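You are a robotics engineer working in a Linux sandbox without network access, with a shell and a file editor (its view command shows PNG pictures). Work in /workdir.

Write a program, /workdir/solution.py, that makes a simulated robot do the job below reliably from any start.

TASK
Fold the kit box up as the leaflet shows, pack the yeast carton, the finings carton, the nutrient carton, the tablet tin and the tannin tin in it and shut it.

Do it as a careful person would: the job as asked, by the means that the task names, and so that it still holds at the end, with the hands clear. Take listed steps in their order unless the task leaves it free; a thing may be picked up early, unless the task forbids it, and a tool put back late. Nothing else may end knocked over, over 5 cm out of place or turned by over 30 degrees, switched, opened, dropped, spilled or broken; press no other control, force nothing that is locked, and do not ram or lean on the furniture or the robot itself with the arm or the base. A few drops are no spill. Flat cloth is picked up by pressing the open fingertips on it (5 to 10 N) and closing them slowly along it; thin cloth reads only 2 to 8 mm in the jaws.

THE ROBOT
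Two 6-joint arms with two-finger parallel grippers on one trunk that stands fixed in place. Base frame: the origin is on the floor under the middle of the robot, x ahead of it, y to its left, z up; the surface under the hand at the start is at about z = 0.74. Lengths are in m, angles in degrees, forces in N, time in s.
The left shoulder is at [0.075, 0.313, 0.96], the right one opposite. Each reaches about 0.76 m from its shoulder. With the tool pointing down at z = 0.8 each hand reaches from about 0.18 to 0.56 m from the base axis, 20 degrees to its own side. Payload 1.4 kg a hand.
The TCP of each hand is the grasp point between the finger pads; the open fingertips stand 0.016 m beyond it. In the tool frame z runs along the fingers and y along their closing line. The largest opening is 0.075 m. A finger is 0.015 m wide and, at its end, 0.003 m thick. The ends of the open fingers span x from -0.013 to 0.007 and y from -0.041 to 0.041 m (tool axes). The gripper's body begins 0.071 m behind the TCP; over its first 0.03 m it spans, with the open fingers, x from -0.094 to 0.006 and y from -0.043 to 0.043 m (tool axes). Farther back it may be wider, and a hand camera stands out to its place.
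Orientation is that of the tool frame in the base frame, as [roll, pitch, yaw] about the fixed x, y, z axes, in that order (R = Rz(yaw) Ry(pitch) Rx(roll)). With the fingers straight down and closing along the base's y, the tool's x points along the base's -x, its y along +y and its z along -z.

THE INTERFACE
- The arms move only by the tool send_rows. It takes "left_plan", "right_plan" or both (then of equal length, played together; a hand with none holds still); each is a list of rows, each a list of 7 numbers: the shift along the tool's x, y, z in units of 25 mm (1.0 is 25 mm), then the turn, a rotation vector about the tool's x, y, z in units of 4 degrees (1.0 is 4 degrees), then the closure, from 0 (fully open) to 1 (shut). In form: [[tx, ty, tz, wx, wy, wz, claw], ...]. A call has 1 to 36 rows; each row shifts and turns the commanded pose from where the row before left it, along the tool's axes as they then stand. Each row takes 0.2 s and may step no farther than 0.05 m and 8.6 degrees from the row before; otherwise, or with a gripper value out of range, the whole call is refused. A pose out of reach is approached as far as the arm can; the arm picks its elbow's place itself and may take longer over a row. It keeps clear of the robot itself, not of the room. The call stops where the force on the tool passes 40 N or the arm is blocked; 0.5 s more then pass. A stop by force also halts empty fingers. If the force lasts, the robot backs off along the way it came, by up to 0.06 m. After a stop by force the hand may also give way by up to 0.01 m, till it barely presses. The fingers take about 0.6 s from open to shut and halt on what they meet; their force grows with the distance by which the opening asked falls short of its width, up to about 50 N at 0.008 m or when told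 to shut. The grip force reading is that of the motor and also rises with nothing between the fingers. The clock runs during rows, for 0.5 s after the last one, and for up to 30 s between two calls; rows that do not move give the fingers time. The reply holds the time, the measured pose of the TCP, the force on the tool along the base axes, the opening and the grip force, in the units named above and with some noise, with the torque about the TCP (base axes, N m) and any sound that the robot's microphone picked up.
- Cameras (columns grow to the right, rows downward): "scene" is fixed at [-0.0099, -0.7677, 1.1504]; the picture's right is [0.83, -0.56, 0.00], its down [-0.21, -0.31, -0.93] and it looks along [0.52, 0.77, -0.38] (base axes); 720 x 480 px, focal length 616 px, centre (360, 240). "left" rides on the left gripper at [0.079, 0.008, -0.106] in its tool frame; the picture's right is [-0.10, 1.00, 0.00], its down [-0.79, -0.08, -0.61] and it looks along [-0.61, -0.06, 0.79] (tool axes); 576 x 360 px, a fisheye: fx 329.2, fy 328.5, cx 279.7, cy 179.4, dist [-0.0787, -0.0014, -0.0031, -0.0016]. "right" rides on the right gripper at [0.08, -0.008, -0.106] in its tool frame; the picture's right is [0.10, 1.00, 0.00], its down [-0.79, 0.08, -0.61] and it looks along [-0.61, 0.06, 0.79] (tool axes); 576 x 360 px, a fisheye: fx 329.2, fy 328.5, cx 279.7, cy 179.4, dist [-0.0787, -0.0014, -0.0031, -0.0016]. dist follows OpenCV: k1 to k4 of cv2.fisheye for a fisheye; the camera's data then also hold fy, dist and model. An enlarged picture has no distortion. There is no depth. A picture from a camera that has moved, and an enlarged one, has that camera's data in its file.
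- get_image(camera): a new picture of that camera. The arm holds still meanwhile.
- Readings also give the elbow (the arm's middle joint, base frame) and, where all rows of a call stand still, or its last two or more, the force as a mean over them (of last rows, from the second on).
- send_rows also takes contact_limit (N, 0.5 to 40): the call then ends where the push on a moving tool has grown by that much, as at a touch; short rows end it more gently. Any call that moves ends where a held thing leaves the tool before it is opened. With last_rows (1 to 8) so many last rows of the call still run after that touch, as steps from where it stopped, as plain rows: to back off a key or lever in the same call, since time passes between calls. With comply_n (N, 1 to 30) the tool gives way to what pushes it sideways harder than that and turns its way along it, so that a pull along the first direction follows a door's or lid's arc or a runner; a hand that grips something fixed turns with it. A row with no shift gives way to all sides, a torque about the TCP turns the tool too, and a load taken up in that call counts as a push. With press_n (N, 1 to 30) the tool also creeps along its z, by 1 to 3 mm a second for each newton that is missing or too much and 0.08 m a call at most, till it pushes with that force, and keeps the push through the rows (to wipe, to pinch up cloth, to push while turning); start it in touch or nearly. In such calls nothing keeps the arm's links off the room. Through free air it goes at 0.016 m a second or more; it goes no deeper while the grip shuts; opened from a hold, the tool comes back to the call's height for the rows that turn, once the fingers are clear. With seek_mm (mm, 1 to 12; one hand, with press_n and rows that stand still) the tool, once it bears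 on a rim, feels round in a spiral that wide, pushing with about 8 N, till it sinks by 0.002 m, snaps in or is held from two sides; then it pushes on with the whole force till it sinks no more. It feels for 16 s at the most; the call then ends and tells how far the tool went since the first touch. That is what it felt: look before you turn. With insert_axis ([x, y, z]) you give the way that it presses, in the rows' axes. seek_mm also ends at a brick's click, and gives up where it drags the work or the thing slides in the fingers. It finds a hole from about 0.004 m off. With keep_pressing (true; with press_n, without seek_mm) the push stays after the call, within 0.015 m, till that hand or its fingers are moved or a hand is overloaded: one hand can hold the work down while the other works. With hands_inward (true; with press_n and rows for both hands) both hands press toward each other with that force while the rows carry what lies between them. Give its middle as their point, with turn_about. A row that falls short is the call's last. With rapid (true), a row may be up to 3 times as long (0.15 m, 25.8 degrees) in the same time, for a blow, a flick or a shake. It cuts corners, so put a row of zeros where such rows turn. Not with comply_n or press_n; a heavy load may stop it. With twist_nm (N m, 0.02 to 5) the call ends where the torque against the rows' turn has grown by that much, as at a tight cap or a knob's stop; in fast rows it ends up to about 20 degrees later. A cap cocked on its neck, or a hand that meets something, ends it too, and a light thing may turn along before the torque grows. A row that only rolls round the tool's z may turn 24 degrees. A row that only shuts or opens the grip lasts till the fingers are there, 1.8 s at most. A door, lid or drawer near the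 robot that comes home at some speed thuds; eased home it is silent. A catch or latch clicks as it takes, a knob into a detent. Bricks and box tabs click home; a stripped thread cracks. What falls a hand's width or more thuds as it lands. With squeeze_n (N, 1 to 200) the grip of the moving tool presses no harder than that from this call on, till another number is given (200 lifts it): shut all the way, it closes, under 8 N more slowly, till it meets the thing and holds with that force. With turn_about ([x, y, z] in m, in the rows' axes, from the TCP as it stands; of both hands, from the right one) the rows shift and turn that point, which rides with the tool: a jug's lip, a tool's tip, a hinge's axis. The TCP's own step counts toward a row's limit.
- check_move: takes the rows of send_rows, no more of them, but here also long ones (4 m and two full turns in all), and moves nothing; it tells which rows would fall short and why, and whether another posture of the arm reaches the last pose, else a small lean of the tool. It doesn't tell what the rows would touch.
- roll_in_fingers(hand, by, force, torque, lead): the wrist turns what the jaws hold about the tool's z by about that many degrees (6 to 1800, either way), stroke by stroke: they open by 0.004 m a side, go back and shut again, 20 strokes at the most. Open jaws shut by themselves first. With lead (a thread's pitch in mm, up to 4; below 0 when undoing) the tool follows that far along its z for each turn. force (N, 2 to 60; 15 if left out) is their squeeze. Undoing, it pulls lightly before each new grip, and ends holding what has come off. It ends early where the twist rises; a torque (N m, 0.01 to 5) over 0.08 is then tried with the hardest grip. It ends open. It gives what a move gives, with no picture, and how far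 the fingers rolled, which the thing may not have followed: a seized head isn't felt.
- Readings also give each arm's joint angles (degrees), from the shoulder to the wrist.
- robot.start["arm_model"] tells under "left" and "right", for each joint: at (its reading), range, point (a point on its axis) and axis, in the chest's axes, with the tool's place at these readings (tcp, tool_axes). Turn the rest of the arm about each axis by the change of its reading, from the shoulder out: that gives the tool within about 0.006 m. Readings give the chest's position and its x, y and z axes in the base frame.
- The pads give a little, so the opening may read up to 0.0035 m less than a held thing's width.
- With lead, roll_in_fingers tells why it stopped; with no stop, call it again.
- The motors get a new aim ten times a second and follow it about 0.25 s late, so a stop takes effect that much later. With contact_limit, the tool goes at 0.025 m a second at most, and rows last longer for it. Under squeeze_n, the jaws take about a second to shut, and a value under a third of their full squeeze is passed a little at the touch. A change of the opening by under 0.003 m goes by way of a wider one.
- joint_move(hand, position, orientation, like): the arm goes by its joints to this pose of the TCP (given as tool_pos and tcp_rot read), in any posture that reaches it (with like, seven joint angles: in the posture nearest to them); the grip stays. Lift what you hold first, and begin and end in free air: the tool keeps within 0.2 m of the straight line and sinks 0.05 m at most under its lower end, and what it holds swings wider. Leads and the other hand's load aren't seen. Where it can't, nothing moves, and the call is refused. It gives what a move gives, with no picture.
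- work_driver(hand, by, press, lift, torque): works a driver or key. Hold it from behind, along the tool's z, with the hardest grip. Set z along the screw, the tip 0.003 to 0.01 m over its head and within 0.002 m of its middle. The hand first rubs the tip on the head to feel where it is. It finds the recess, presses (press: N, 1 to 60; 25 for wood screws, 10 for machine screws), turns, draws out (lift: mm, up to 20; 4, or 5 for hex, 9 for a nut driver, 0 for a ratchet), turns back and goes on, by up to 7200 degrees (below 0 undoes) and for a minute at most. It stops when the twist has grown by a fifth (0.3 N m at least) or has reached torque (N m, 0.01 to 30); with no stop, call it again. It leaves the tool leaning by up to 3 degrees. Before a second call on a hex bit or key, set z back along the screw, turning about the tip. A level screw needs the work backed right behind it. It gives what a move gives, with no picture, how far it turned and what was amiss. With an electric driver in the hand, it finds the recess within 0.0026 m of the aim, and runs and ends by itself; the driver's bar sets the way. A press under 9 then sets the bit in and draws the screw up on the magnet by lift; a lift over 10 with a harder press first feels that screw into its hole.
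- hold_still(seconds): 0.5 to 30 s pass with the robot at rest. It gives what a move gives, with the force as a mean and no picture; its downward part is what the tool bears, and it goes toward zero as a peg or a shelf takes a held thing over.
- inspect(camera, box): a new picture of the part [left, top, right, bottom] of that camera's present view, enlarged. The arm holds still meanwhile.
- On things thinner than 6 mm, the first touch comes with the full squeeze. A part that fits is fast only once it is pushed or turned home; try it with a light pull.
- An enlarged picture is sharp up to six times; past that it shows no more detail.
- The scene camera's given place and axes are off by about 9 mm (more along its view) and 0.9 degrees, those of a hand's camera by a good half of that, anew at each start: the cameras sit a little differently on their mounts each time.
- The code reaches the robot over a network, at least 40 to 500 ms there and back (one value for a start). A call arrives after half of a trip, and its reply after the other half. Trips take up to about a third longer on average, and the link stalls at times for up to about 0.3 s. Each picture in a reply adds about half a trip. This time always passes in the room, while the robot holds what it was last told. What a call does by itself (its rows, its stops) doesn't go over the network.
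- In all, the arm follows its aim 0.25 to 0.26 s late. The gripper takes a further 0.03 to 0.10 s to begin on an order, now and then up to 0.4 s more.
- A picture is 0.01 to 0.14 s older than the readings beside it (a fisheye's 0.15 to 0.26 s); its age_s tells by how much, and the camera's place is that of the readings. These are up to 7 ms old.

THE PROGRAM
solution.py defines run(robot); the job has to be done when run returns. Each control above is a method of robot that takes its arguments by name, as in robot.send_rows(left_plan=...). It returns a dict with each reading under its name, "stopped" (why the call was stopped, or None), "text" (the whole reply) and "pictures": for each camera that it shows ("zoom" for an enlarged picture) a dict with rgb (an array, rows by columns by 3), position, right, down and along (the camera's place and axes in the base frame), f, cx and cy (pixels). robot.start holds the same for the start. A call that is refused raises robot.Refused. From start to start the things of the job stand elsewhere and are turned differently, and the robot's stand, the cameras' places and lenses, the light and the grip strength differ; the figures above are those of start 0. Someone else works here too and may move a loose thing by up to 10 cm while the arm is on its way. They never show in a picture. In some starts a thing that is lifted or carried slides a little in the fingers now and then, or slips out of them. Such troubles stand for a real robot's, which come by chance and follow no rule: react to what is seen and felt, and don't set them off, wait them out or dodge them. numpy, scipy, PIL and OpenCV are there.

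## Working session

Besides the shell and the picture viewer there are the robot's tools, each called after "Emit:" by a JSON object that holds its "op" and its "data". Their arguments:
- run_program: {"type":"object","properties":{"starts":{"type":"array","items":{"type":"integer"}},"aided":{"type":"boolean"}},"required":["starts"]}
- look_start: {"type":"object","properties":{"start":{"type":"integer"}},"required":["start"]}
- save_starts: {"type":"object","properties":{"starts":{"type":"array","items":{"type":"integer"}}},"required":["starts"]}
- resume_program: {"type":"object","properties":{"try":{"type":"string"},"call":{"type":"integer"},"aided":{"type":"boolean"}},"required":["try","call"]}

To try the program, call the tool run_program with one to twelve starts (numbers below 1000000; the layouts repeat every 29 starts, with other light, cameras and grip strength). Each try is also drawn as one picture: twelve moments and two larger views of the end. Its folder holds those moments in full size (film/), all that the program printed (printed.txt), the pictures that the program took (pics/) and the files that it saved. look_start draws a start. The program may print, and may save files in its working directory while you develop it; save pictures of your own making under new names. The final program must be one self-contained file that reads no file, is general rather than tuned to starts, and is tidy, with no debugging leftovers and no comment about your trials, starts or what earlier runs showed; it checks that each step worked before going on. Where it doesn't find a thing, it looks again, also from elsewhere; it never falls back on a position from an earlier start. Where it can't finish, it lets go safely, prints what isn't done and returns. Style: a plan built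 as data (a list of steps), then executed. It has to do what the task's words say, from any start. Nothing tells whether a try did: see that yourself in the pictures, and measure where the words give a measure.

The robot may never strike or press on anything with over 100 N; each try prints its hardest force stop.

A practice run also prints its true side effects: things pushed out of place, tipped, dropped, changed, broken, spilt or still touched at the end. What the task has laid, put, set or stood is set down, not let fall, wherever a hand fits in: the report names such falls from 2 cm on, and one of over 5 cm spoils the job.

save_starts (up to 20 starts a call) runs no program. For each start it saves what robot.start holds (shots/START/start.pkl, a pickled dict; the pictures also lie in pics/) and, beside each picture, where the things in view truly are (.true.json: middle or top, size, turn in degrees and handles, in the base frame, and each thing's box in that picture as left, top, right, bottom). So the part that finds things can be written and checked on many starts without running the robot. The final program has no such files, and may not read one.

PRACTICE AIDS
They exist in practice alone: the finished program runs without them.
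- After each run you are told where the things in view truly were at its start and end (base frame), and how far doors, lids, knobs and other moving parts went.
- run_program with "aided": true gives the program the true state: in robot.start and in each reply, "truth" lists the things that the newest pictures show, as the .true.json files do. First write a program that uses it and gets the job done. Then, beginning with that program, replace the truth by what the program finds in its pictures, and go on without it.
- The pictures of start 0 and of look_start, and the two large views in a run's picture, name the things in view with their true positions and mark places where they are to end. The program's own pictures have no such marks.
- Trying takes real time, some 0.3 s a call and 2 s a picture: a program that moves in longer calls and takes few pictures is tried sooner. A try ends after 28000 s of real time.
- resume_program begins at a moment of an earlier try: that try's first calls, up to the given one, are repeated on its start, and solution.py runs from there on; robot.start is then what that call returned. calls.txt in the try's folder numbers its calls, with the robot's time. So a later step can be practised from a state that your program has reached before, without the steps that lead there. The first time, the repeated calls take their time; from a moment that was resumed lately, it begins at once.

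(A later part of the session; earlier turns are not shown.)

View /workdir/pics/m.png

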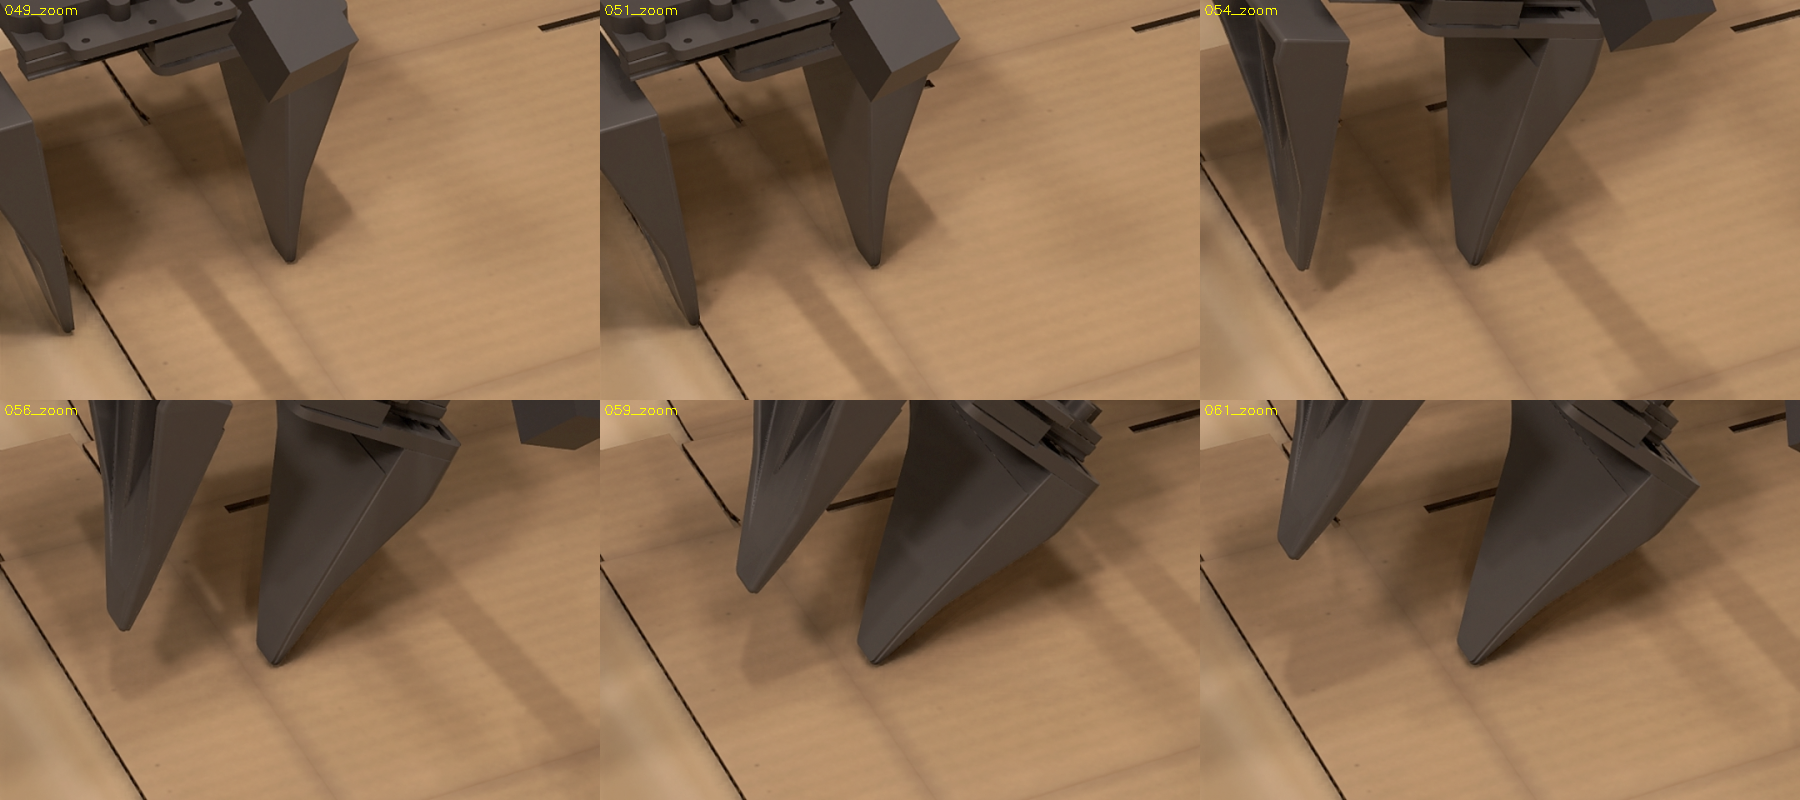

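```bash
cd /workdir; ls dev runs; cat dev/build.sh dev/ck.sh; cat dev/kin.py
```

```text
dev:
an1.py
an10.py
an11.py
an2.py
an3.py
an4.py
an5.py
an6.py
an7.py
an8.py
an9.py
arms.py
build.sh
cam0.py
ck.sh
dbg.py
exp1.py
exp2.py
exp3.py
exp4.py
exp5.py
flat0.py
kin.py
lib.py
model.py
mont.py
state.py
survey.py
t_find.py
vision.py

runs:
002_start0
003_start4
004_start12
004_start8
005_start4
006_start16
007_start5
008_start5
#!/bin/bash
# usage: build.sh [extra files]  -> ../solution.py and lib.py
cd /workdir/dev
cat kin.py model.py vision.py arms.py $(ls track.py goods.py survey.py steps.py 2>/dev/null) > lib.py
[ $# -gt 0 ] && cat lib.py "$@" > ../solution.py && python3 -m py_compile ../solution.py
exit 0
#!/bin/bash
# ck.sh runs/xxx name : embed that checkpoint as state.py
python3 -c "
import zlib,base64,pickle
b=open('/workdir/$1/ck_$2.pkl','rb').read(); print('resume at call',pickle.loads(b)['n'])
open('/workdir/dev/state.py','w').write('STATE=%r\n'%base64.b64encode(zlib.compress(b)))"
import itertools

import cv2
import numpy as np
from scipy.ndimage import gaussian_filter1d, minimum_filter1d
from scipy.optimize import least_squares
from scipy.spatial.transform import Rotation


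# ---------------------------------------------------------------- geometry
def unit(v):
    v = np.asarray(v, float)
    return v / np.linalg.norm(v)


def skew(v):
    return np.array([[0, -v[2], v[1]], [v[2], 0, -v[0]], [-v[1], v[0], 0]])


def rot(vec):
    """Rotation matrix of a rotation vector (radians)."""
    angle = float(np.sqrt(vec[0] ** 2 + vec[1] ** 2 + vec[2] ** 2))
    if angle < 1e-12:
        return np.eye(3)
    k = skew(np.asarray(vec) / angle)
    return np.eye(3) + np.sin(angle) * k + (1 - np.cos(angle)) * (k @ k)


def rotvec(matrix):
    return Rotation.from_matrix(matrix).as_rotvec()


def turn(axis, degrees):
    return rot(unit(axis) * np.radians(degrees))


def pose(rotation=np.eye(3), position=(0, 0, 0)):
    out = np.eye(4)
    out[:3, :3] = rotation
    out[:3, 3] = position
    return out


def inv(frame):
    return pose(frame[:3, :3].T, -frame[:3, :3].T @ frame[:3, 3])


def apply(frame, points):
    return np.asarray(points, float) @ frame[:3, :3].T + frame[:3, 3]


def about(point, axis, degrees):
    """Motion that turns about a line."""
    rotation = turn(axis, degrees)
    return pose(rotation, np.asarray(point, float) - rotation @ np.asarray(point, float))


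def blend(a, b, share):
    step = rotvec(a[:3, :3].T @ b[:3, :3])
    return pose(a[:3, :3] @ rot(step * share), a[:3, 3] + (b[:3, 3] - a[:3, 3]) * share)


def gap(a, b):
    """Distance (m) and angle (degrees) between two poses."""
    return np.linalg.norm(a[:3, 3] - b[:3, 3]), np.degrees(np.linalg.norm(rotvec(a[:3, :3].T @ b[:3, :3])))


class Chain:
    """Kinematics of one arm, in the base frame; joint angles in radians."""

    def __init__(self, model, chest):
        used = [i for i, axis in enumerate(model['axis']) if np.any(axis)]
        self.used = used
        self.zero = np.radians(model['at'])[used]
        self.low, self.high = np.radians(model['range'])[used].T
        self.points = apply(chest, np.array(model['point'])[used])
        self.axes = np.array([unit(model['axis'][i]) for i in used]) @ chest[:3, :3].T
        axes = Rotation.from_matrix(np.array(model['tool_axes']).T).as_matrix()
        self.tool = chest @ pose(axes, model['tcp'])

    def frames(self, q):
        """The tool's pose, and each joint's point and axis."""
        rotation, shift = np.eye(3), np.zeros(3)
        points, axes = np.empty((6, 3)), np.empty((6, 3))
        for i in range(6):
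            points[i] = rotation @ self.points[i] + shift
            axes[i] = rotation @ self.axes[i]
            rotation = rot(axes[i] * (q[i] - self.zero[i])) @ rotation
            shift = points[i] - rotation @ self.points[i]
        return pose(rotation, shift) @ self.tool, points, axes

    def forward(self, q):
        return self.frames(q)[0]

    def jacobian(self, q):
        tool, points, axes = self.frames(q)
        return tool, np.vstack([np.cross(axes, tool[:3, 3] - points).T, axes.T])

    def solve(self, target, seed, margin=0.0, rounds=30):
        """Joint angles nearest to the target, and how far they miss it (m)."""
        q = np.array(seed, float)
        weight = np.array([1, 1, 1, 0.15, 0.15, 0.15])
        for _ in range(rounds):
            tool, jac = self.jacobian(q)
            miss = weight * np.r_[target[:3, 3] - tool[:3, 3], rotvec(target[:3, :3] @ tool[:3, :3].T)]
            if np.linalg.norm(miss) < 2e-5:
                break
            jac = jac * weight[:, None]
            step = np.linalg.solve(jac.T @ jac + 1e-5 * np.eye(6), jac.T @ miss)
            q = np.clip(q + step * min(1.0, 0.4 / np.abs(step).max()), self.low + margin, self.high - margin)
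        return q, np.linalg.norm(miss)
```

```bash
cd /workdir; cat dev/model.py dev/arms.py
```

```text
# ---------------------------------------------------------------- the box blank
# Box frame: origin under the middle of the floor panel, x across to a side wall,
# y from the front wall to the lid, z up.  Lengths in m, fold angles in degrees.
CARD = 0.003
UP = np.array([0.0, 0.0, 1.0])
SIDE_X, END_Y, EAR_Y, WALL = 0.1015, 0.0815, 0.0785, 0.049
TOP_Y, INNER_Y, INNER_END = -0.1305, -0.137, -0.1848
LID_Y, FLAP_Y, FLAP_END, WING_X = 0.1305, 0.2835, 0.3235, 0.097
SIDE_END, WING_END = 0.150, 0.137


def mirrored(half):
    return half + [(-x, y) for x, y in half[::-1]]


def make_panels():
    """name: (parent, a point of the crease, direction away from the crease, outline)."""
    panels = {
        'floor': (None, None, None, mirrored([(SIDE_X, END_Y), (SIDE_X, -END_Y)])),
        'front': ('floor', (0, -END_Y), (0, -1), mirrored([(0.103, -END_Y), (0.103, TOP_Y)])),
        'top': ('front', (0, TOP_Y), (0, -1), mirrored([(0.099, TOP_Y), (0.099, INNER_Y)])),
        'inner': ('top', (0, INNER_Y), (0, -1), mirrored([
            (0.099, INNER_Y), (0.096, INNER_END), (0.073, INNER_END), (0.071, -0.1875),
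            (0.040, -0.1875), (0.038, INNER_END)])),
        'back': ('floor', (0, END_Y), (0, 1), mirrored([(SIDE_X, LID_Y), (SIDE_X, END_Y)])),
        'lid': ('back', (0, LID_Y), (0, 1), mirrored([(WING_X, FLAP_Y), (WING_X, LID_Y)])),
        'flap': ('lid', (0, FLAP_Y), (0, 1), mirrored([(0.0795, FLAP_END), (0.0905, FLAP_Y)])),
    }
    for s, tag in ((1, '+'), (-1, '-')):
        def own(points):
            return [(s * x, y) for x, y in points][::s]
        panels['side' + tag] = ('floor', (s * SIDE_X, 0), (s, 0), own([
            (SIDE_X, EAR_Y), (SIDE_END, EAR_Y), (SIDE_END, -EAR_Y), (SIDE_X, -EAR_Y)]))
        panels['front ear' + tag] = ('side' + tag, (s * 0.126, -EAR_Y), (0, -1), own([
            (0.1045, -EAR_Y), (0.148, -EAR_Y), (0.148, -0.119), (0.138, -0.1385), (0.1045, -0.1385)]))
        panels['back ear' + tag] = ('side' + tag, (s * 0.126, EAR_Y), (0, 1), own([
            (0.1045, 0.134), (0.138, 0.134), (0.148, 0.115), (0.148, EAR_Y), (0.1045, EAR_Y)]))
        panels['wing' + tag] = ('lid', (s * WING_X, 0.2), (s, 0), own([
            (WING_X, 0.2765), (WING_END, 0.2612), (WING_END, 0.183), (0.1275, 0.165),
            (0.1165, 0.1485), (0.104, 0.1375), (WING_X, 0.1365)]))
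    return panels


PANELS = make_panels()
HINGES = [name for name in PANELS if name != 'floor']


def crease(name):
    """A point and the axis of a panel's crease, on the flat blank."""
    _, point, outward, _ = PANELS[name]
    return np.array([*point, CARD / 2]), np.cross([*outward, 0.0], UP)


def panel_frames(angles):
    """Where each panel of the flat blank has gone, in the box frame."""
    frames = {'floor': np.eye(4)}
    for name in HINGES:
        frames[name] = frames[PANELS[name][0]] @ about(*crease(name), angles[name])
    return frames


class Box:
    """What is known of the box: its place on the table and its fold angles."""

    def __init__(self, x, y, yaw, table):
        self.place = np.array([x, y, yaw], float)
        self.table = table
        self.angles = dict.fromkeys(HINGES, 0.0)

    def frame(self, place=None):
        x, y, yaw = self.place if place is None else place
        return pose(rot([0, 0, yaw]), [x, y, self.table])

    def panel(self, name, **angles):
        return self.frame() @ panel_frames({**self.angles, **angles})[name]


# ---------------------------------------------------------------- arms
TIP = 0.016            # the fingertips' ends lie this far beyond the TCP
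FULL_OPENING = 0.075
LINK_MASS = (0.0, 1.2, 0.9, 0.45, 0.4, 0.8)


def read_pose(reply, side):
    rotation = Rotation.from_euler('xyz', reply[side + '_tcp_rot'], degrees=True).as_matrix()
    return pose(rotation, reply[side + '_tool_pos'])


def read_camera(picture):
    axes = np.array([picture['right'], picture['down'], picture['along']], float).T
    return pose(Rotation.from_matrix(axes).as_matrix(), picture['position'])


def hand(tip, along, camera_side):
    """Tool pose with the fingertips' middle at tip, fingers pointing along, camera toward camera_side."""
    z = unit(along)
    x = unit(np.asarray(camera_side, float) - z * np.dot(camera_side, z))
    return pose(np.array([x, np.cross(z, x), z]).T, np.asarray(tip, float) - TIP * z)


class Way:
    """One row's goal: true tool pose, opening, and the force (base axes) to bear with at a point of the tool."""

    def __init__(self, tool, opening, force=(0, 0, 0), at=(0, 0, TIP)):
        self.tool, self.opening, self.force, self.at = tool, opening, np.array(force, float), np.array(at, float)


class Arm:
    """One arm with its errors: motor readings, joint friction and the camera's seat."""

    def __init__(self, side, start):
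        self.side = side
        self.chain = Chain(start['arm_model'][side], pose(np.array(start['chest axes']).T, start['chest position']))
        self.read = self.chain.zero.copy()
        self.aim = self.read.copy()
        self.lean = np.zeros(6)          # the way each joint last moved
        self.friction = np.radians([[0.4, 1.25, 0.75, 1.1, 1.0, 0.75], [0.45, 1.3, 1.4, 1.0, 0.85, 0.85]])
        self.softness = 1 / np.array([80.0, 80.0, 80.0, 10.0, 10.0, 10.0])
        self.lags = []
        self.bearing = np.zeros(6)       # how far the aim lies beyond the goal, to bear on something
        self.errors = np.zeros(24)       # joint offsets, sag, play, camera shift, camera turn
        self.seat = inv(read_pose(start, side)) @ read_camera(start['pictures'][side])
        self.mask = None
        self.take(start)
        self.goal = self.read.copy()
        self.asked = self.opening

    def take(self, reply):
        if self.side + '_tool_pos' not in reply:
            return
        seed = np.radians(reply[self.side + '_joint angles'])[self.chain.used]
        self.read = self.chain.solve(read_pose(reply, self.side), seed, -0.1)[0]
        self.opening = reply[self.side + '_opening']
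        self.force = np.array(reply.get(self.side + '_mean force', reply[self.side + '_ft_force']))

    def gravity(self, q):
        tool, points, axes = self.chain.frames(q)
        centres = [points[1], (points[1] + points[2]) / 2, (points[2] + points[3]) / 2, points[4], points[5],
                   apply(tool, [-0.04, 0, -0.09])]
        levers = np.array(centres)[None] - points[:, None]
        moments = np.cross(levers, [0, 0, -9.81]) * (np.triu(np.ones((6, 6))) * LINK_MASS)[..., None]
        return np.einsum('jk,jk->j', axes, moments.sum(1))

    def state(self):
        return self.read.copy(), self.gravity(self.read) - (0, 6.5, 4.8, 0, 0, 0), self.lean.copy()

    @staticmethod
    def correction(state, errors):
        _, load, lean = state
        return errors[:6] + errors[6:12] * load + errors[12:18] * lean

    def mount(self, errors=None):
        errors = self.errors if errors is None else errors
        return pose(self.seat[:3, :3] @ rot(errors[21:24]), self.seat[:3, 3] + errors[18:21])

    def joints(self, state=None, errors=None):
        state = self.state() if state is None else state
        return state[0] + self.correction(state, self.errors if errors is None else errors)

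    def tool(self, state=None, errors=None):
        return self.chain.forward(self.joints(state, errors))

    def camera(self, state=None, errors=None):
        return self.tool(state, errors) @ self.mount(errors)

    def goal_joints(self):
        return self.joints((self.goal, *self.state()[1:]))

    def solve(self, tool, seed=None, margin=0.03):
        """True joint angles for a true tool pose, and how far they miss it."""
        offset = self.errors[:6]
        chain = self.chain
        low, high = chain.low, chain.high
        chain.low, chain.high = low + offset, high + offset
        out = chain.solve(tool, self.joints() if seed is None else seed, margin)
        chain.low, chain.high = low, high
        return out

    def drag(self):
        return np.where(self.lean > 0, self.friction[0], self.friction[1]) * self.lean

    def aims(self, ways):
        """Motor aims that take the true tool along the ways, friction and contact force allowed for."""
        q, out = self.goal_joints(), []
        for way in ways:
            q, _ = self.solve(way.tool, q)
            load = self.gravity(q) - (0, 6.5, 4.8, 0, 0, 0)
            step = q - self.correction((q, load, self.lean), self.errors) - self.goal
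            self.lean = np.clip(self.lean + step / np.radians(0.12), -1, 1)
            self.goal = q - self.correction((q, load, self.lean), self.errors)
            tool, jac = self.chain.jacobian(q)
            torque = jac.T @ np.r_[way.force, np.cross(tool[:3, :3] @ way.at, way.force)]
            self.bearing = self.softness * torque
            out.append((self.goal + self.drag() + self.bearing, way.opening))
        return out

    def row(self, aim, opening):
        step = inv(self.chain.forward(self.aim)) @ self.chain.forward(aim)
        self.aim, self.asked = aim, opening
        closure = float(np.clip(1 - opening / FULL_OPENING, 0, 1))
        return [*map(float, step[:3, 3] / 0.025), *map(float, np.degrees(rotvec(step[:3, :3])) / 4), closure]

    def learn_friction(self, moved):
        """After a free move: how far each joint that moved stayed behind its aim."""
        self.lags.append(np.where(np.abs(moved) > np.radians(3), (self.aim - self.read) * np.sign(moved), np.nan)
                         * [np.where(moved > 0, 1, np.nan), np.where(moved < 0, 1, np.nan)])
        for k, j in np.ndindex(2, 6):
            seen = [lag[k, j] for lag in self.lags if np.isfinite(lag[k, j])][-7:]
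            if seen:
                self.friction[k, j] = np.median(seen + [self.friction[k, j]])


def between(a, b, step=0.02, angle=5.0):
    """Ways from a (left out) to b."""
    distance, turned = gap(a.tool, b.tool)
    count = max(1, int(np.ceil(max(distance / step, turned / angle, abs(a.opening - b.opening) / 0.02))))
    shift = pose(position=(0, 0, TIP))
    return [Way(blend(a.tool @ shift, b.tool @ shift, s) @ inv(shift), a.opening + (b.opening - a.opening) * s,
                a.force + (b.force - a.force) * s, a.at + (b.at - a.at) * s)
            for s in np.arange(1, count + 1) / count]


class Mover:
    """Sends rows to the robot and keeps the arms' state."""

    def __init__(self, robot):
        self.robot = robot
        self.arms = {side: Arm(side, robot.start) for side in ('left', 'right')}

    def send(self, aims, **options):
        """aims: {arm: [(motor aim, opening)]}.  Returns why the robot stopped, or None."""
        count = max(len(v) for v in aims.values())
        aims = {arm: v + v[-1:] * (count - len(v)) for arm, v in aims.items()}
        steps, last = [], {arm: (arm.aim, arm.asked) for arm in aims}
        for k in range(count):
            parts = 1
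            for arm in aims:
                distance, turned = gap(arm.chain.forward(last[arm][0]), arm.chain.forward(aims[arm][k][0]))
                parts = max(parts, int(np.ceil(max(distance / 0.044, turned / 7.8))))
            for share in np.arange(1, parts + 1) / parts:
                steps.append({arm: (last[arm][0] + (aims[arm][k][0] - last[arm][0]) * share, aims[arm][k][1])
                              for arm in aims})
            last = {arm: aims[arm][k] for arm in aims}
        for first in range(0, len(steps), 36):
            plans = {arm.side + '_plan': [arm.row(*step[arm]) for step in steps[first:first + 36]] for arm in aims}
            reply = self.robot.send_rows(**plans, **options)
            for arm in self.arms.values():
                arm.take(reply)
            trouble = reply['stopped'] or ('out of reach' if 'out of reach' in reply['text'] else None)
            if trouble:
                for arm in aims:
                    self.reseat(arm, reply)
                return trouble
        return None

    def reseat(self, arm, reply):
        """After a move was cut short, make the arm's present pose its aim again."""
        side = arm.side
        arm.aim, arm.goal, arm.lean, arm.bearing = arm.read.copy(), arm.read.copy(), np.zeros(6), np.zeros(6)
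        try:
            arm.take(self.robot.joint_move(hand=side, position=reply[side + '_tool_pos'],
                                           orientation=reply[side + '_tcp_rot'], like=reply[side + '_joint angles']))
        except self.robot.Refused as refusal:
            print('refused', refusal)

    def follow(self, arm, ways, rest=1, **options):
        aims = arm.aims(ways)
        return self.send({arm: aims + aims[-1:] * rest}, **options)

    def here(self, arm):
        return Way(arm.chain.forward(arm.goal_joints()), arm.asked)

    def line(self, arm, way, step=0.02, angle=5.0, **options):
        return self.follow(arm, between(self.here(arm), way, step, angle), **options)

    def swing(self, arm, q, opening):
        """Free move by the joints to true joint angles q."""
        start, before = arm.goal_joints(), arm.read.copy()
        distance, turned = gap(arm.chain.forward(start), arm.chain.forward(q))
        count = int(max(np.abs(q - start).max() / np.radians(6), distance / 0.03, turned / 7)) + 1
        shares = np.r_[np.arange(1, count) / count, 1 - 0.35 / count, 1.0]
        stopped = self.follow(arm, [Way(arm.chain.forward(start + (q - start) * s), opening) for s in shares])
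        if not stopped:
            arm.learn_friction(arm.read - before)
        return stopped

    def trim(self, arm, within=0.0007, rounds=3):
        """Nudge the joints that rest off their goal, till the fingertips are where they were sent."""
        for _ in range(rounds):
            miss = arm.goal - arm.read
            _, jac = arm.chain.jacobian(arm.read)
            if np.linalg.norm(jac[:3] @ miss) < within and np.abs(miss).max() < np.radians(0.5):
                return
            off = np.abs(miss) * np.maximum(np.linalg.norm(jac[:3], axis=0), 0.08) > within / 2.5
            onward = off & (np.sign(miss) == np.sign(arm.aim - arm.bearing - arm.read)) & (miss * arm.lean > 0)
            arm.lean = np.where(off, np.sign(miss), arm.lean)
            aim = np.where(onward, arm.aim + miss, np.where(off, arm.goal + 0.9 * arm.drag() + arm.bearing, arm.aim))
            self.send({arm: [(aim, arm.asked)] * 2})
```

```bash
cd /workdir; cat dev/vision.py dev/survey.py
```

```text
# ---------------------------------------------------------------- pictures
def project(picture, points):
    """Pixels of points given in the camera's frame."""
    x, y, z = points[..., 0], points[..., 1], points[..., 2]
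    if picture.get('dist') is not None:
        radius = np.hypot(x, y) + 1e-12
        angle = np.arctan2(radius, z)
        k, square = picture['dist'], angle * angle
        scale = angle * (1 + square * (k[0] + square * (k[1] + square * (k[2] + square * k[3])))) / radius
        scale = np.where(angle > 1.2, 1e4, scale)
    else:
        scale = 1 / np.maximum(z, 1e-5)
    return np.stack([picture['cx'] + picture['f'] * x * scale,
                     picture['cy'] + picture.get('fy', picture['f']) * y * scale], -1)


def rays(picture, pixels):
    """Unit rays, in the camera's frame, through pixels."""
    pixels = np.asarray(pixels, float)
    x = (pixels[..., 0] - picture['cx']) / picture['f']
    y = (pixels[..., 1] - picture['cy']) / picture.get('fy', picture['f'])
    radius = np.hypot(x, y) + 1e-12
    if picture.get('dist') is not None:
        grid, k = np.linspace(0, 1.35, 400), picture['dist']
        angle = np.interp(radius, grid * np.polyval([k[3], k[2], k[1], k[0], 1], grid ** 2), grid)
    else:
        angle = np.arctan(radius)
    return np.stack([x / radius * np.sin(angle), y / radius * np.sin(angle), np.cos(angle)], -1)


def sample(image, pixels):
    flat = np.clip(pixels.reshape(-1, pixels.shape[-2], 2) - 0.5, -1e4, 1e4).astype(np.float32)
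    out = cv2.remap(image, flat[..., 0], flat[..., 1], cv2.INTER_LINEAR)
    return out.reshape(pixels.shape[:-1] + image.shape[2:])


def channels(picture):
    """Per pixel: log brightness, redness (card is redder than the table), and whether it may be card or table."""
    logs = np.log(cv2.GaussianBlur(picture['rgb'].astype(np.float32), (0, 0), 0.6) + 2)
    light, warmth = logs.mean(2), logs[..., 0] - logs[..., 2]
    redness = logs[..., 0] + 0.45 * logs[..., 2] - 1.45 * logs[..., 1]
    bright = light > np.percentile(light, 60)
    other = (light < np.percentile(light, 80) - 0.5) & (warmth < np.median(warmth[bright]) - 0.2)
    other |= light < np.percentile(light, 80) - 1.7
    other = cv2.morphologyEx(other.astype(np.uint8), cv2.MORPH_OPEN, np.ones((7, 7), np.uint8))
    other = cv2.dilate(other, np.ones((7, 7), np.uint8))
    return np.dstack([light, redness, 1 - other.astype(np.float32)])


def make_edges():
    """Short pieces of the cut edges and creases: panel, middle, direction, outward normal, length, is a crease."""
    pieces = []
    for name, (parent, _, _, outline) in PANELS.items():
        for a, b in zip(np.array(outline), np.array(outline[1:] + outline[:1])):
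            length = np.linalg.norm(b - a)
            if length < 0.018:
                continue
            along = (b - a) / length
            outward = np.array([-along[1], along[0]])
            count = max(1, round(length / 0.026))
            for k in range(count):
                middle = a + along * length * (k + 0.5) / count
                beyond = [other for other in PANELS if other != name and cv2.pointPolygonTest(
                    np.float32(PANELS[other][3]), tuple(middle + 0.0007 * outward), False) > 0]
                if not beyond or beyond[0] == parent:
                    pieces.append((name, [*middle, CARD / 2], [*along, 0], [*outward, 0], length / count, bool(beyond)))
    return [np.array(column) for column in zip(*pieces)]


EDGE_PANEL, EDGE_MIDDLE, EDGE_ALONG, EDGE_OUT, EDGE_LENGTH, EDGE_CREASE = make_edges()
STEP = 0.0005


def flat_profiles(picture, image, camera, reach):
    """How much each edge piece of the flat blank shows at offsets up to reach; camera in the box frame."""
    slit = ~EDGE_CREASE & (np.abs(np.abs(EDGE_MIDDLE[:, 0]) - 0.103) < 0.0025) & (np.abs(EDGE_MIDDLE[:, 1]) < 0.135)
    use = np.flatnonzero(~slit & ~np.isin(EDGE_PANEL, ('top', 'inner')) | ~EDGE_CREASE & (EDGE_PANEL == 'inner'))
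    middle, along, outward, folds = EDGE_MIDDLE[use].copy(), EDGE_ALONG[use], EDGE_OUT[use], EDGE_CREASE[use]
    toward = camera[:3, 3] - middle
    facing = ~folds & ((toward * outward).sum(1) / toward[:, 2] * CARD > 0.0008)
    middle[~facing, 2] = CARD
    offsets = np.arange(-reach - 0.004, reach + 0.0041, STEP)
    points = (middle[:, None, None] + offsets[None, None, :, None] * outward[:, None, None]
              + (np.linspace(-0.45, 0.45, 16)[None, :] * EDGE_LENGTH[use, None])[..., None, None] * along[:, None, None])
    values = sample(image, project(picture, apply(inv(camera), points)))
    light, redness = values[..., 0].mean(1), values[..., 1].mean(1)
    clear = minimum_filter1d(values[..., 2].min(1), 15, axis=1) > 0.99
    rim = -gaussian_filter1d(redness, 2.0, order=1) * 250
    fold = gaussian_filter1d(320 * light - 400 * redness, 2.5, order=2)
    cut = gaussian_filter1d(light, 2.0, order=2) * 67
    answer = np.where(folds[:, None], fold, np.where(facing[:, None], cut, rim)) * clear
    return middle, along, outward, offsets, answer


def peaks(offsets, answer, reach, least=0.3):
    """The best offset of each profile and its weight (0 where there is none)."""
    best = np.argmax(answer * (1 - 0.5 * (offsets / (reach + 0.001)) ** 2) * (np.abs(offsets) <= reach), 1)
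    best = np.clip(best, 1, len(offsets) - 2)
    before, top, after = (answer[np.arange(len(best)), best + k] for k in (-1, 0, 1))
    good = (top > least) & (top >= before) & (top >= after) & (before != 0) & (after != 0)
    bend = np.minimum(before - 2 * top + after, -1e-9)
    return offsets[best] + STEP * np.clip(0.5 * (before - after) / bend, -1, 1), np.minimum(top, 1.0) * good


def edge_misses(seen, camera):
    """Distance (m) of each ray from the edge that it was matched with."""
    middle, along, ray, _ = seen
    across = np.cross(along, ray @ camera[:3, :3].T)
    return ((middle - camera[:3, 3]) * across).sum(1) / np.linalg.norm(across, axis=1)


def nudged(frame, change):
    return pose(rot(change[3:]) @ frame[:3, :3], frame[:3, 3] + change[:3])


def match_flat(picture, camera, reach):
    """Fit the camera (box frame) to the flat blank.  Returns it and the edge pieces that agree."""
    image = channels(picture)
    middle, _, outward, offsets, answer = flat_profiles(picture, image, camera, reach + 0.012)
    shown = np.flatnonzero(answer.any(1))
    if len(shown) < 12:
        return camera, None
    answer = gaussian_filter1d(np.clip(answer, 0, 1), 3)
    centre = middle[shown].mean(0)
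    lever = middle - centre
    grid = np.arange(-reach, reach + 1e-6, 0.002)
    shifts = np.stack(np.meshgrid(grid, grid), -1).reshape(-1, 2)
    best = (-1.0, None, None)
    for yaw, scale in itertools.product(np.linspace(-3, 3, 9) * reach, np.array([-1.2, 0, 1.2]) * reach):
        moved = (yaw * np.cross(lever, outward)[:, 2] + scale * (lever * outward).sum(1))[shown, None]
        index = np.clip(np.round((moved + outward[shown, :2] @ shifts.T - offsets[0]) / STEP), 0, len(offsets) - 1)
        score = answer[shown[:, None], index.astype(int)].sum(0)
        if score.max() > best[0]:
            best = (score.max(), shifts[score.argmax()], yaw)
    camera = inv(pose(position=[*best[1], 0]) @ about(centre, UP, np.degrees(best[2]))) @ camera
    for span in (0.010, 0.007, 0.005, 0.003, 0.003):
        middle, along, outward, offsets, answer = flat_profiles(picture, image, camera, span)
        offset, weight = peaks(offsets, answer, span)
        ray = apply(inv(camera), middle + offset[:, None] * outward)
        seen = [part[weight > 0] for part in (middle, along, ray, weight)]
        if len(seen[0]) < 12:
            return camera, None
        fit = least_squares(lambda x: np.r_[seen[3] * edge_misses(seen, nudged(camera, x)) * 1000, x[:3] / 0.03, x[3:] / 0.1],
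                            np.zeros(6), loss='cauchy', f_scale=span * 200, x_scale=[1, 1, 1, 4, 4, 4])
        camera = nudged(camera, fit.x)
    agree = np.abs(edge_misses(seen, camera)) < 0.0015
    return camera, [part[agree] for part in seen]


def table_grid(step):
    return np.stack(np.meshgrid(np.arange(0.0, 0.9, step), np.arange(-0.8, 0.7, step), indexing='ij'), -1)


def blank_candidates(views, table, count=4):
    """Likely places (x, y, yaw) of the flat blank; views are (picture, camera pose)."""
    step = 0.006
    grid = table_grid(step)
    points = np.dstack([grid, np.full(grid.shape[:2], table + CARD)])
    total = np.zeros(grid.shape[:2], np.float32)
    for picture, camera in views:
        values = sample(cv2.GaussianBlur(channels(picture), (0, 0), 1.2), project(picture, apply(inv(camera), points)))
        clear = (values[..., 2] > 0.99).astype(np.float32)
        if clear.sum() < 500:
            continue
        redness = values[..., 1] - np.median(values[..., 1][clear > 0])
        clear *= np.abs(redness) < 0.09
        around = cv2.GaussianBlur(redness * clear, (0, 0), 9) / (cv2.GaussianBlur(clear, (0, 0), 9) + 1e-6)
        total += np.clip(redness - around, -0.02, 0.02) * clear
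    found = []
    for yaw in np.radians(np.arange(0, 360, 4)):
        shape = np.zeros((141, 141), np.uint8)
        for _, _, _, outline in PANELS.values():
            corners = np.array(outline) @ rot([0, 0, yaw])[:2, :2].T / step + 70
            cv2.fillPoly(shape, [np.int32(np.round(corners[:, ::-1] * 8))], 1, shift=3)
        shape = shape.astype(np.float32)
        score = cv2.filter2D(total, -1, cv2.GaussianBlur(shape, (0, 0), 1) - cv2.GaussianBlur(shape, (0, 0), 7),
                             borderType=cv2.BORDER_CONSTANT)
        at = np.unravel_index(score.argmax(), score.shape)
        found.append((score.max(), np.array([*grid[at], yaw])))
    chosen = []
    for _, place in sorted(found, key=lambda f: -f[0]):
        if all(np.cos(place[2] - other[2]) < 0.96 or np.linalg.norm(place[:2] - other[:2]) > 0.05 for other in chosen):
            chosen.append(place)
    return chosen[:count]


def fingertip_rays(picture, mount, opening):
    """Rays to the two fingertips' corners in an enlarged hand picture, or None if they do not stand out."""
    grey = cv2.GaussianBlur(picture['rgb'].astype(np.float32).mean(2), (0, 0), 0.8)
    found = []
    for expected in project(picture, apply(inv(mount), fingertip_corners(opening))):
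        span = int(picture['f'] * 0.13)
        left, top = max(0, int(expected[0]) - span), max(0, int(expected[1]) - span)
        window = grey[top:top + 2 * span, left:left + 2 * span]
        dark, light = np.percentile(window, 4), np.median(window[:span // 2])
        if light < 1.6 * dark + 8:
            return None
        _, labels, stats, _ = cv2.connectedComponentsWithStats(cv2.morphologyEx(
            (window < 0.55 * dark + 0.45 * light).astype(np.uint8), cv2.MORPH_OPEN, np.ones((3, 3), np.uint8)))
        rows, columns = np.nonzero(labels == 1 + np.argmax(stats[1:, 4]))
        end = rows <= rows.min() + picture['f'] * 0.011
        if rows.min() < 2 or np.ptp(columns[end]) > picture['f'] * 0.04:
            return None
        found.append([left + columns[end].mean() + 0.5, top + rows.min()])
    return rays(picture, found)


def fingertip_corners(opening):
    return np.array([[0.006, s * (opening / 2 + 0.002), 0.0155] for s in (-1, 1)])


# ---------------------------------------------------------------- room to move, and calibration
# Points that bound the hand (tool frame); the fingers' y grows with half the opening.
FINGER_POINTS = np.array([[0.007, 0.003, 0.016], [-0.007, 0.003, 0.016], [0.007, 0.012, -0.015], [-0.028, 0.012, -0.015],
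                          [0.007, 0.023, -0.055], [-0.05, 0.02, -0.04], [-0.094, 0.02, -0.05], [-0.094, 0.02, -0.062]])
BODY_POINTS = np.array([[0.006, 0.043, -0.071], [0.006, -0.043, -0.071], [-0.094, 0.043, -0.071], [-0.094, -0.043, -0.071],
                        [-0.094, 0, -0.11], [0.098, 0.02, -0.106], [0.098, -0.02, -0.106], [0.08, 0, -0.087],
                        [0.08, 0, -0.125], [0.04, 0, -0.108], [-0.01, 0, -0.18], [-0.078, 0, -0.18],
                        [-0.044, 0.034, -0.18], [-0.044, -0.034, -0.18]])
STAND = np.array([[-0.3, -0.455, 0.825], [0.155, 0.455, 0.882]])      # the robot's own shoulder board
ERROR_SPREAD = np.r_[[0.04] * 6, np.radians([1e-3, 0.1, 0.08, 0.3, 0.3, 0.01]), np.radians([0.15] + [0.08] * 5),
                     [0.005] * 3, [0.006] * 3]
ERROR_PRIOR = np.r_[[0.0] * 6, np.radians([0, 0.05, 0.03, 0.3, 0.2, 0]), np.radians([-0.2] + [-0.08] * 5), [0.0] * 6]


def hand_points(tool, opening):
    fingers = FINGER_POINTS + [0, opening / 2, 0]
    return apply(tool, np.vstack([fingers, fingers * [1, -1, 1], BODY_POINTS]))


def stand_clearance(arm, points):
    """Distance of the hand from the robot's shoulder board and from its own arm's foot."""
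    board = np.linalg.norm(np.maximum(0, np.maximum(STAND[0] - points, points - STAND[1])), axis=1)
    foot = np.linalg.norm(points[:, :2] - arm.chain.points[0, :2], axis=1) - 0.06
    return min(board.min(), np.where(points[:, 2] > STAND[1, 2], foot, 1.0).min())


def beyond_box(box, points):
    """How far points reach past the flat blank's far side, toward the leaflet that leans back there."""
    local = apply(inv(box.frame()), points)
    far = np.sign(np.cos(box.place[2]))
    return (far * local[:, 0] - SIDE_END - 0.35 * local[:, 2]).max()


class Survey:
    """Finds the arms' errors and the blank's place together, from many pictures of the flat blank."""

    def __init__(self, mover, box):
        self.mover, self.box = mover, box
        self.views, self.tips = [], {}
        self.table = box.table

    def poses(self, arm, count):
        """Reachable, safe and widely different joint poses from which the hand's camera sees the blank."""
        random = np.random.default_rng(0)
        base, found = arm.chain.points[0], []
        for _ in range(900):
            target = apply(self.box.frame(), [random.uniform(-0.08, 0.08), random.uniform(-0.14, 0.24), 0])
            outward = unit(np.r_[target[:2] - base[:2], 0])
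            farness = np.clip((np.linalg.norm(target[:2] - base[:2]) - 0.35) * 2.2, 0, 0.8)
            along = unit(np.r_[random.uniform(-0.5, 0.5, 2), -1] + farness * outward)
            side = turn(UP, random.uniform(-105, 105)) @ -outward
            tool = hand(target - along * random.uniform(0.09, 0.19), along, side)
            points = hand_points(tool, FULL_OPENING)
            if points[:, 2].min() < self.table + 0.075 or beyond_box(self.box, points) > 0 \
                    or stand_clearance(arm, points) < 0.05:
                continue
            q, miss = arm.solve(tool, seed_for(arm, tool), 0.12)
            if miss < 1e-3:
                found.append(q)
            if len(found) >= 70:
                break
        chosen = [arm.joints()]
        while found and len(chosen) <= count:
            apart = [min(np.linalg.norm((q - c) * [1.5, 1, 1, 1, 1.5, 0.6]) for c in chosen) for q in found]
            chosen.append(found.pop(int(np.argmax(apart))))
        order = [chosen.pop(0)]
        while chosen:
            order.append(chosen.pop(int(np.argmin([np.abs(q - order[-1]).max() for q in chosen]))))
        return order[1:]

    def look(self, arm):
        picture = self.mover.robot.get_image(camera=arm.side)['pictures'][arm.side]
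        known = sum(view[0] is arm for view in self.views)
        _, seen = match_flat(picture, inv(self.box.frame()) @ arm.camera(), 0.036 if known < 3 else 0.014)
        if seen is not None and seen[3].sum() > 16:
            self.views.append((arm, arm.state(), seen))
        if len(self.tips.get(arm, [])) < 2:
            zoom = self.mover.robot.inspect(camera=arm.side, box=[140, 40, 420, 260])['pictures']['zoom']
            tips = fingertip_rays(zoom, arm.mount(), arm.opening)
            if tips is not None:
                self.tips.setdefault(arm, []).append((tips, arm.opening))
        self.adjust(arm)

    def adjust(self, *arms):
        """Least squares over these arms' errors, and over the blank's place if the right arm is among them."""
        free_box = any(arm.side == 'right' for arm in arms)
        views = [view for view in self.views if view[0] in arms]
        spread = np.r_[np.tile(ERROR_SPREAD, len(arms)), [0.05, 0.05, 0.2, 0.002] if free_box else []]
        prior = np.r_[np.tile(ERROR_PRIOR, len(arms)), [*self.box.place, self.table] if free_box else []]
        now = np.r_[np.concatenate([arm.errors for arm in arms]), [*self.box.place, self.box.table] if free_box else []]

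        def misses(x):
            errors = {arm: x[24 * k:24 * k + 24] for k, arm in enumerate(arms)}
            to_box = inv(pose(rot([0, 0, x[-2]]), [x[-4], x[-3], x[-1]]) if free_box else self.box.frame())
            parts = [seen[3] * edge_misses(seen, to_box @ arm.camera(state, errors[arm])) * 1000
                     for arm, state, seen in views]
            parts = [part / (1 + (part / 2.0) ** 2) ** 0.25 * 0.5 for part in parts]
            for arm in arms:
                for tips, opening in self.tips.get(arm, []):
                    corners = apply(inv(arm.mount(errors[arm])), fingertip_corners(opening))
                    parts.append(np.cross(tips, corners).ravel() / 0.0004)
            return np.concatenate(parts + [(x - prior) / spread])

        x = least_squares(misses, now, x_scale=spread, max_nfev=8).x
        for k, arm in enumerate(arms):
            arm.errors = x[24 * k:24 * k + 24]
        if free_box:
            self.box.place, self.box.table = x[-4:-1], x[-1]

    def scatter(self, arm):
        """Root mean square miss (m) of each of the arm's views."""
        return [np.sqrt(np.mean(edge_misses(seen, inv(self.box.frame()) @ arm.camera(state)) ** 2))
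                for owner, state, seen in self.views if owner is arm]


def seed_for(arm, tool):
    """Joint angles near the plain elbow-up posture for a tool pose."""
    chain = arm.chain
    offset = tool[:3, 3] - chain.points[0]
    q = np.array([np.arctan2(offset[1], offset[0]) * chain.axes[0, 2], 0.7, 1.4, 0.8, np.pi / 2, 0.0])
    reached = chain.frames(q)
    q[5] = np.clip(rotvec(tool[:3, :3] @ reached[0][:3, :3].T) @ reached[2][5], -2, 2)
    return q
```

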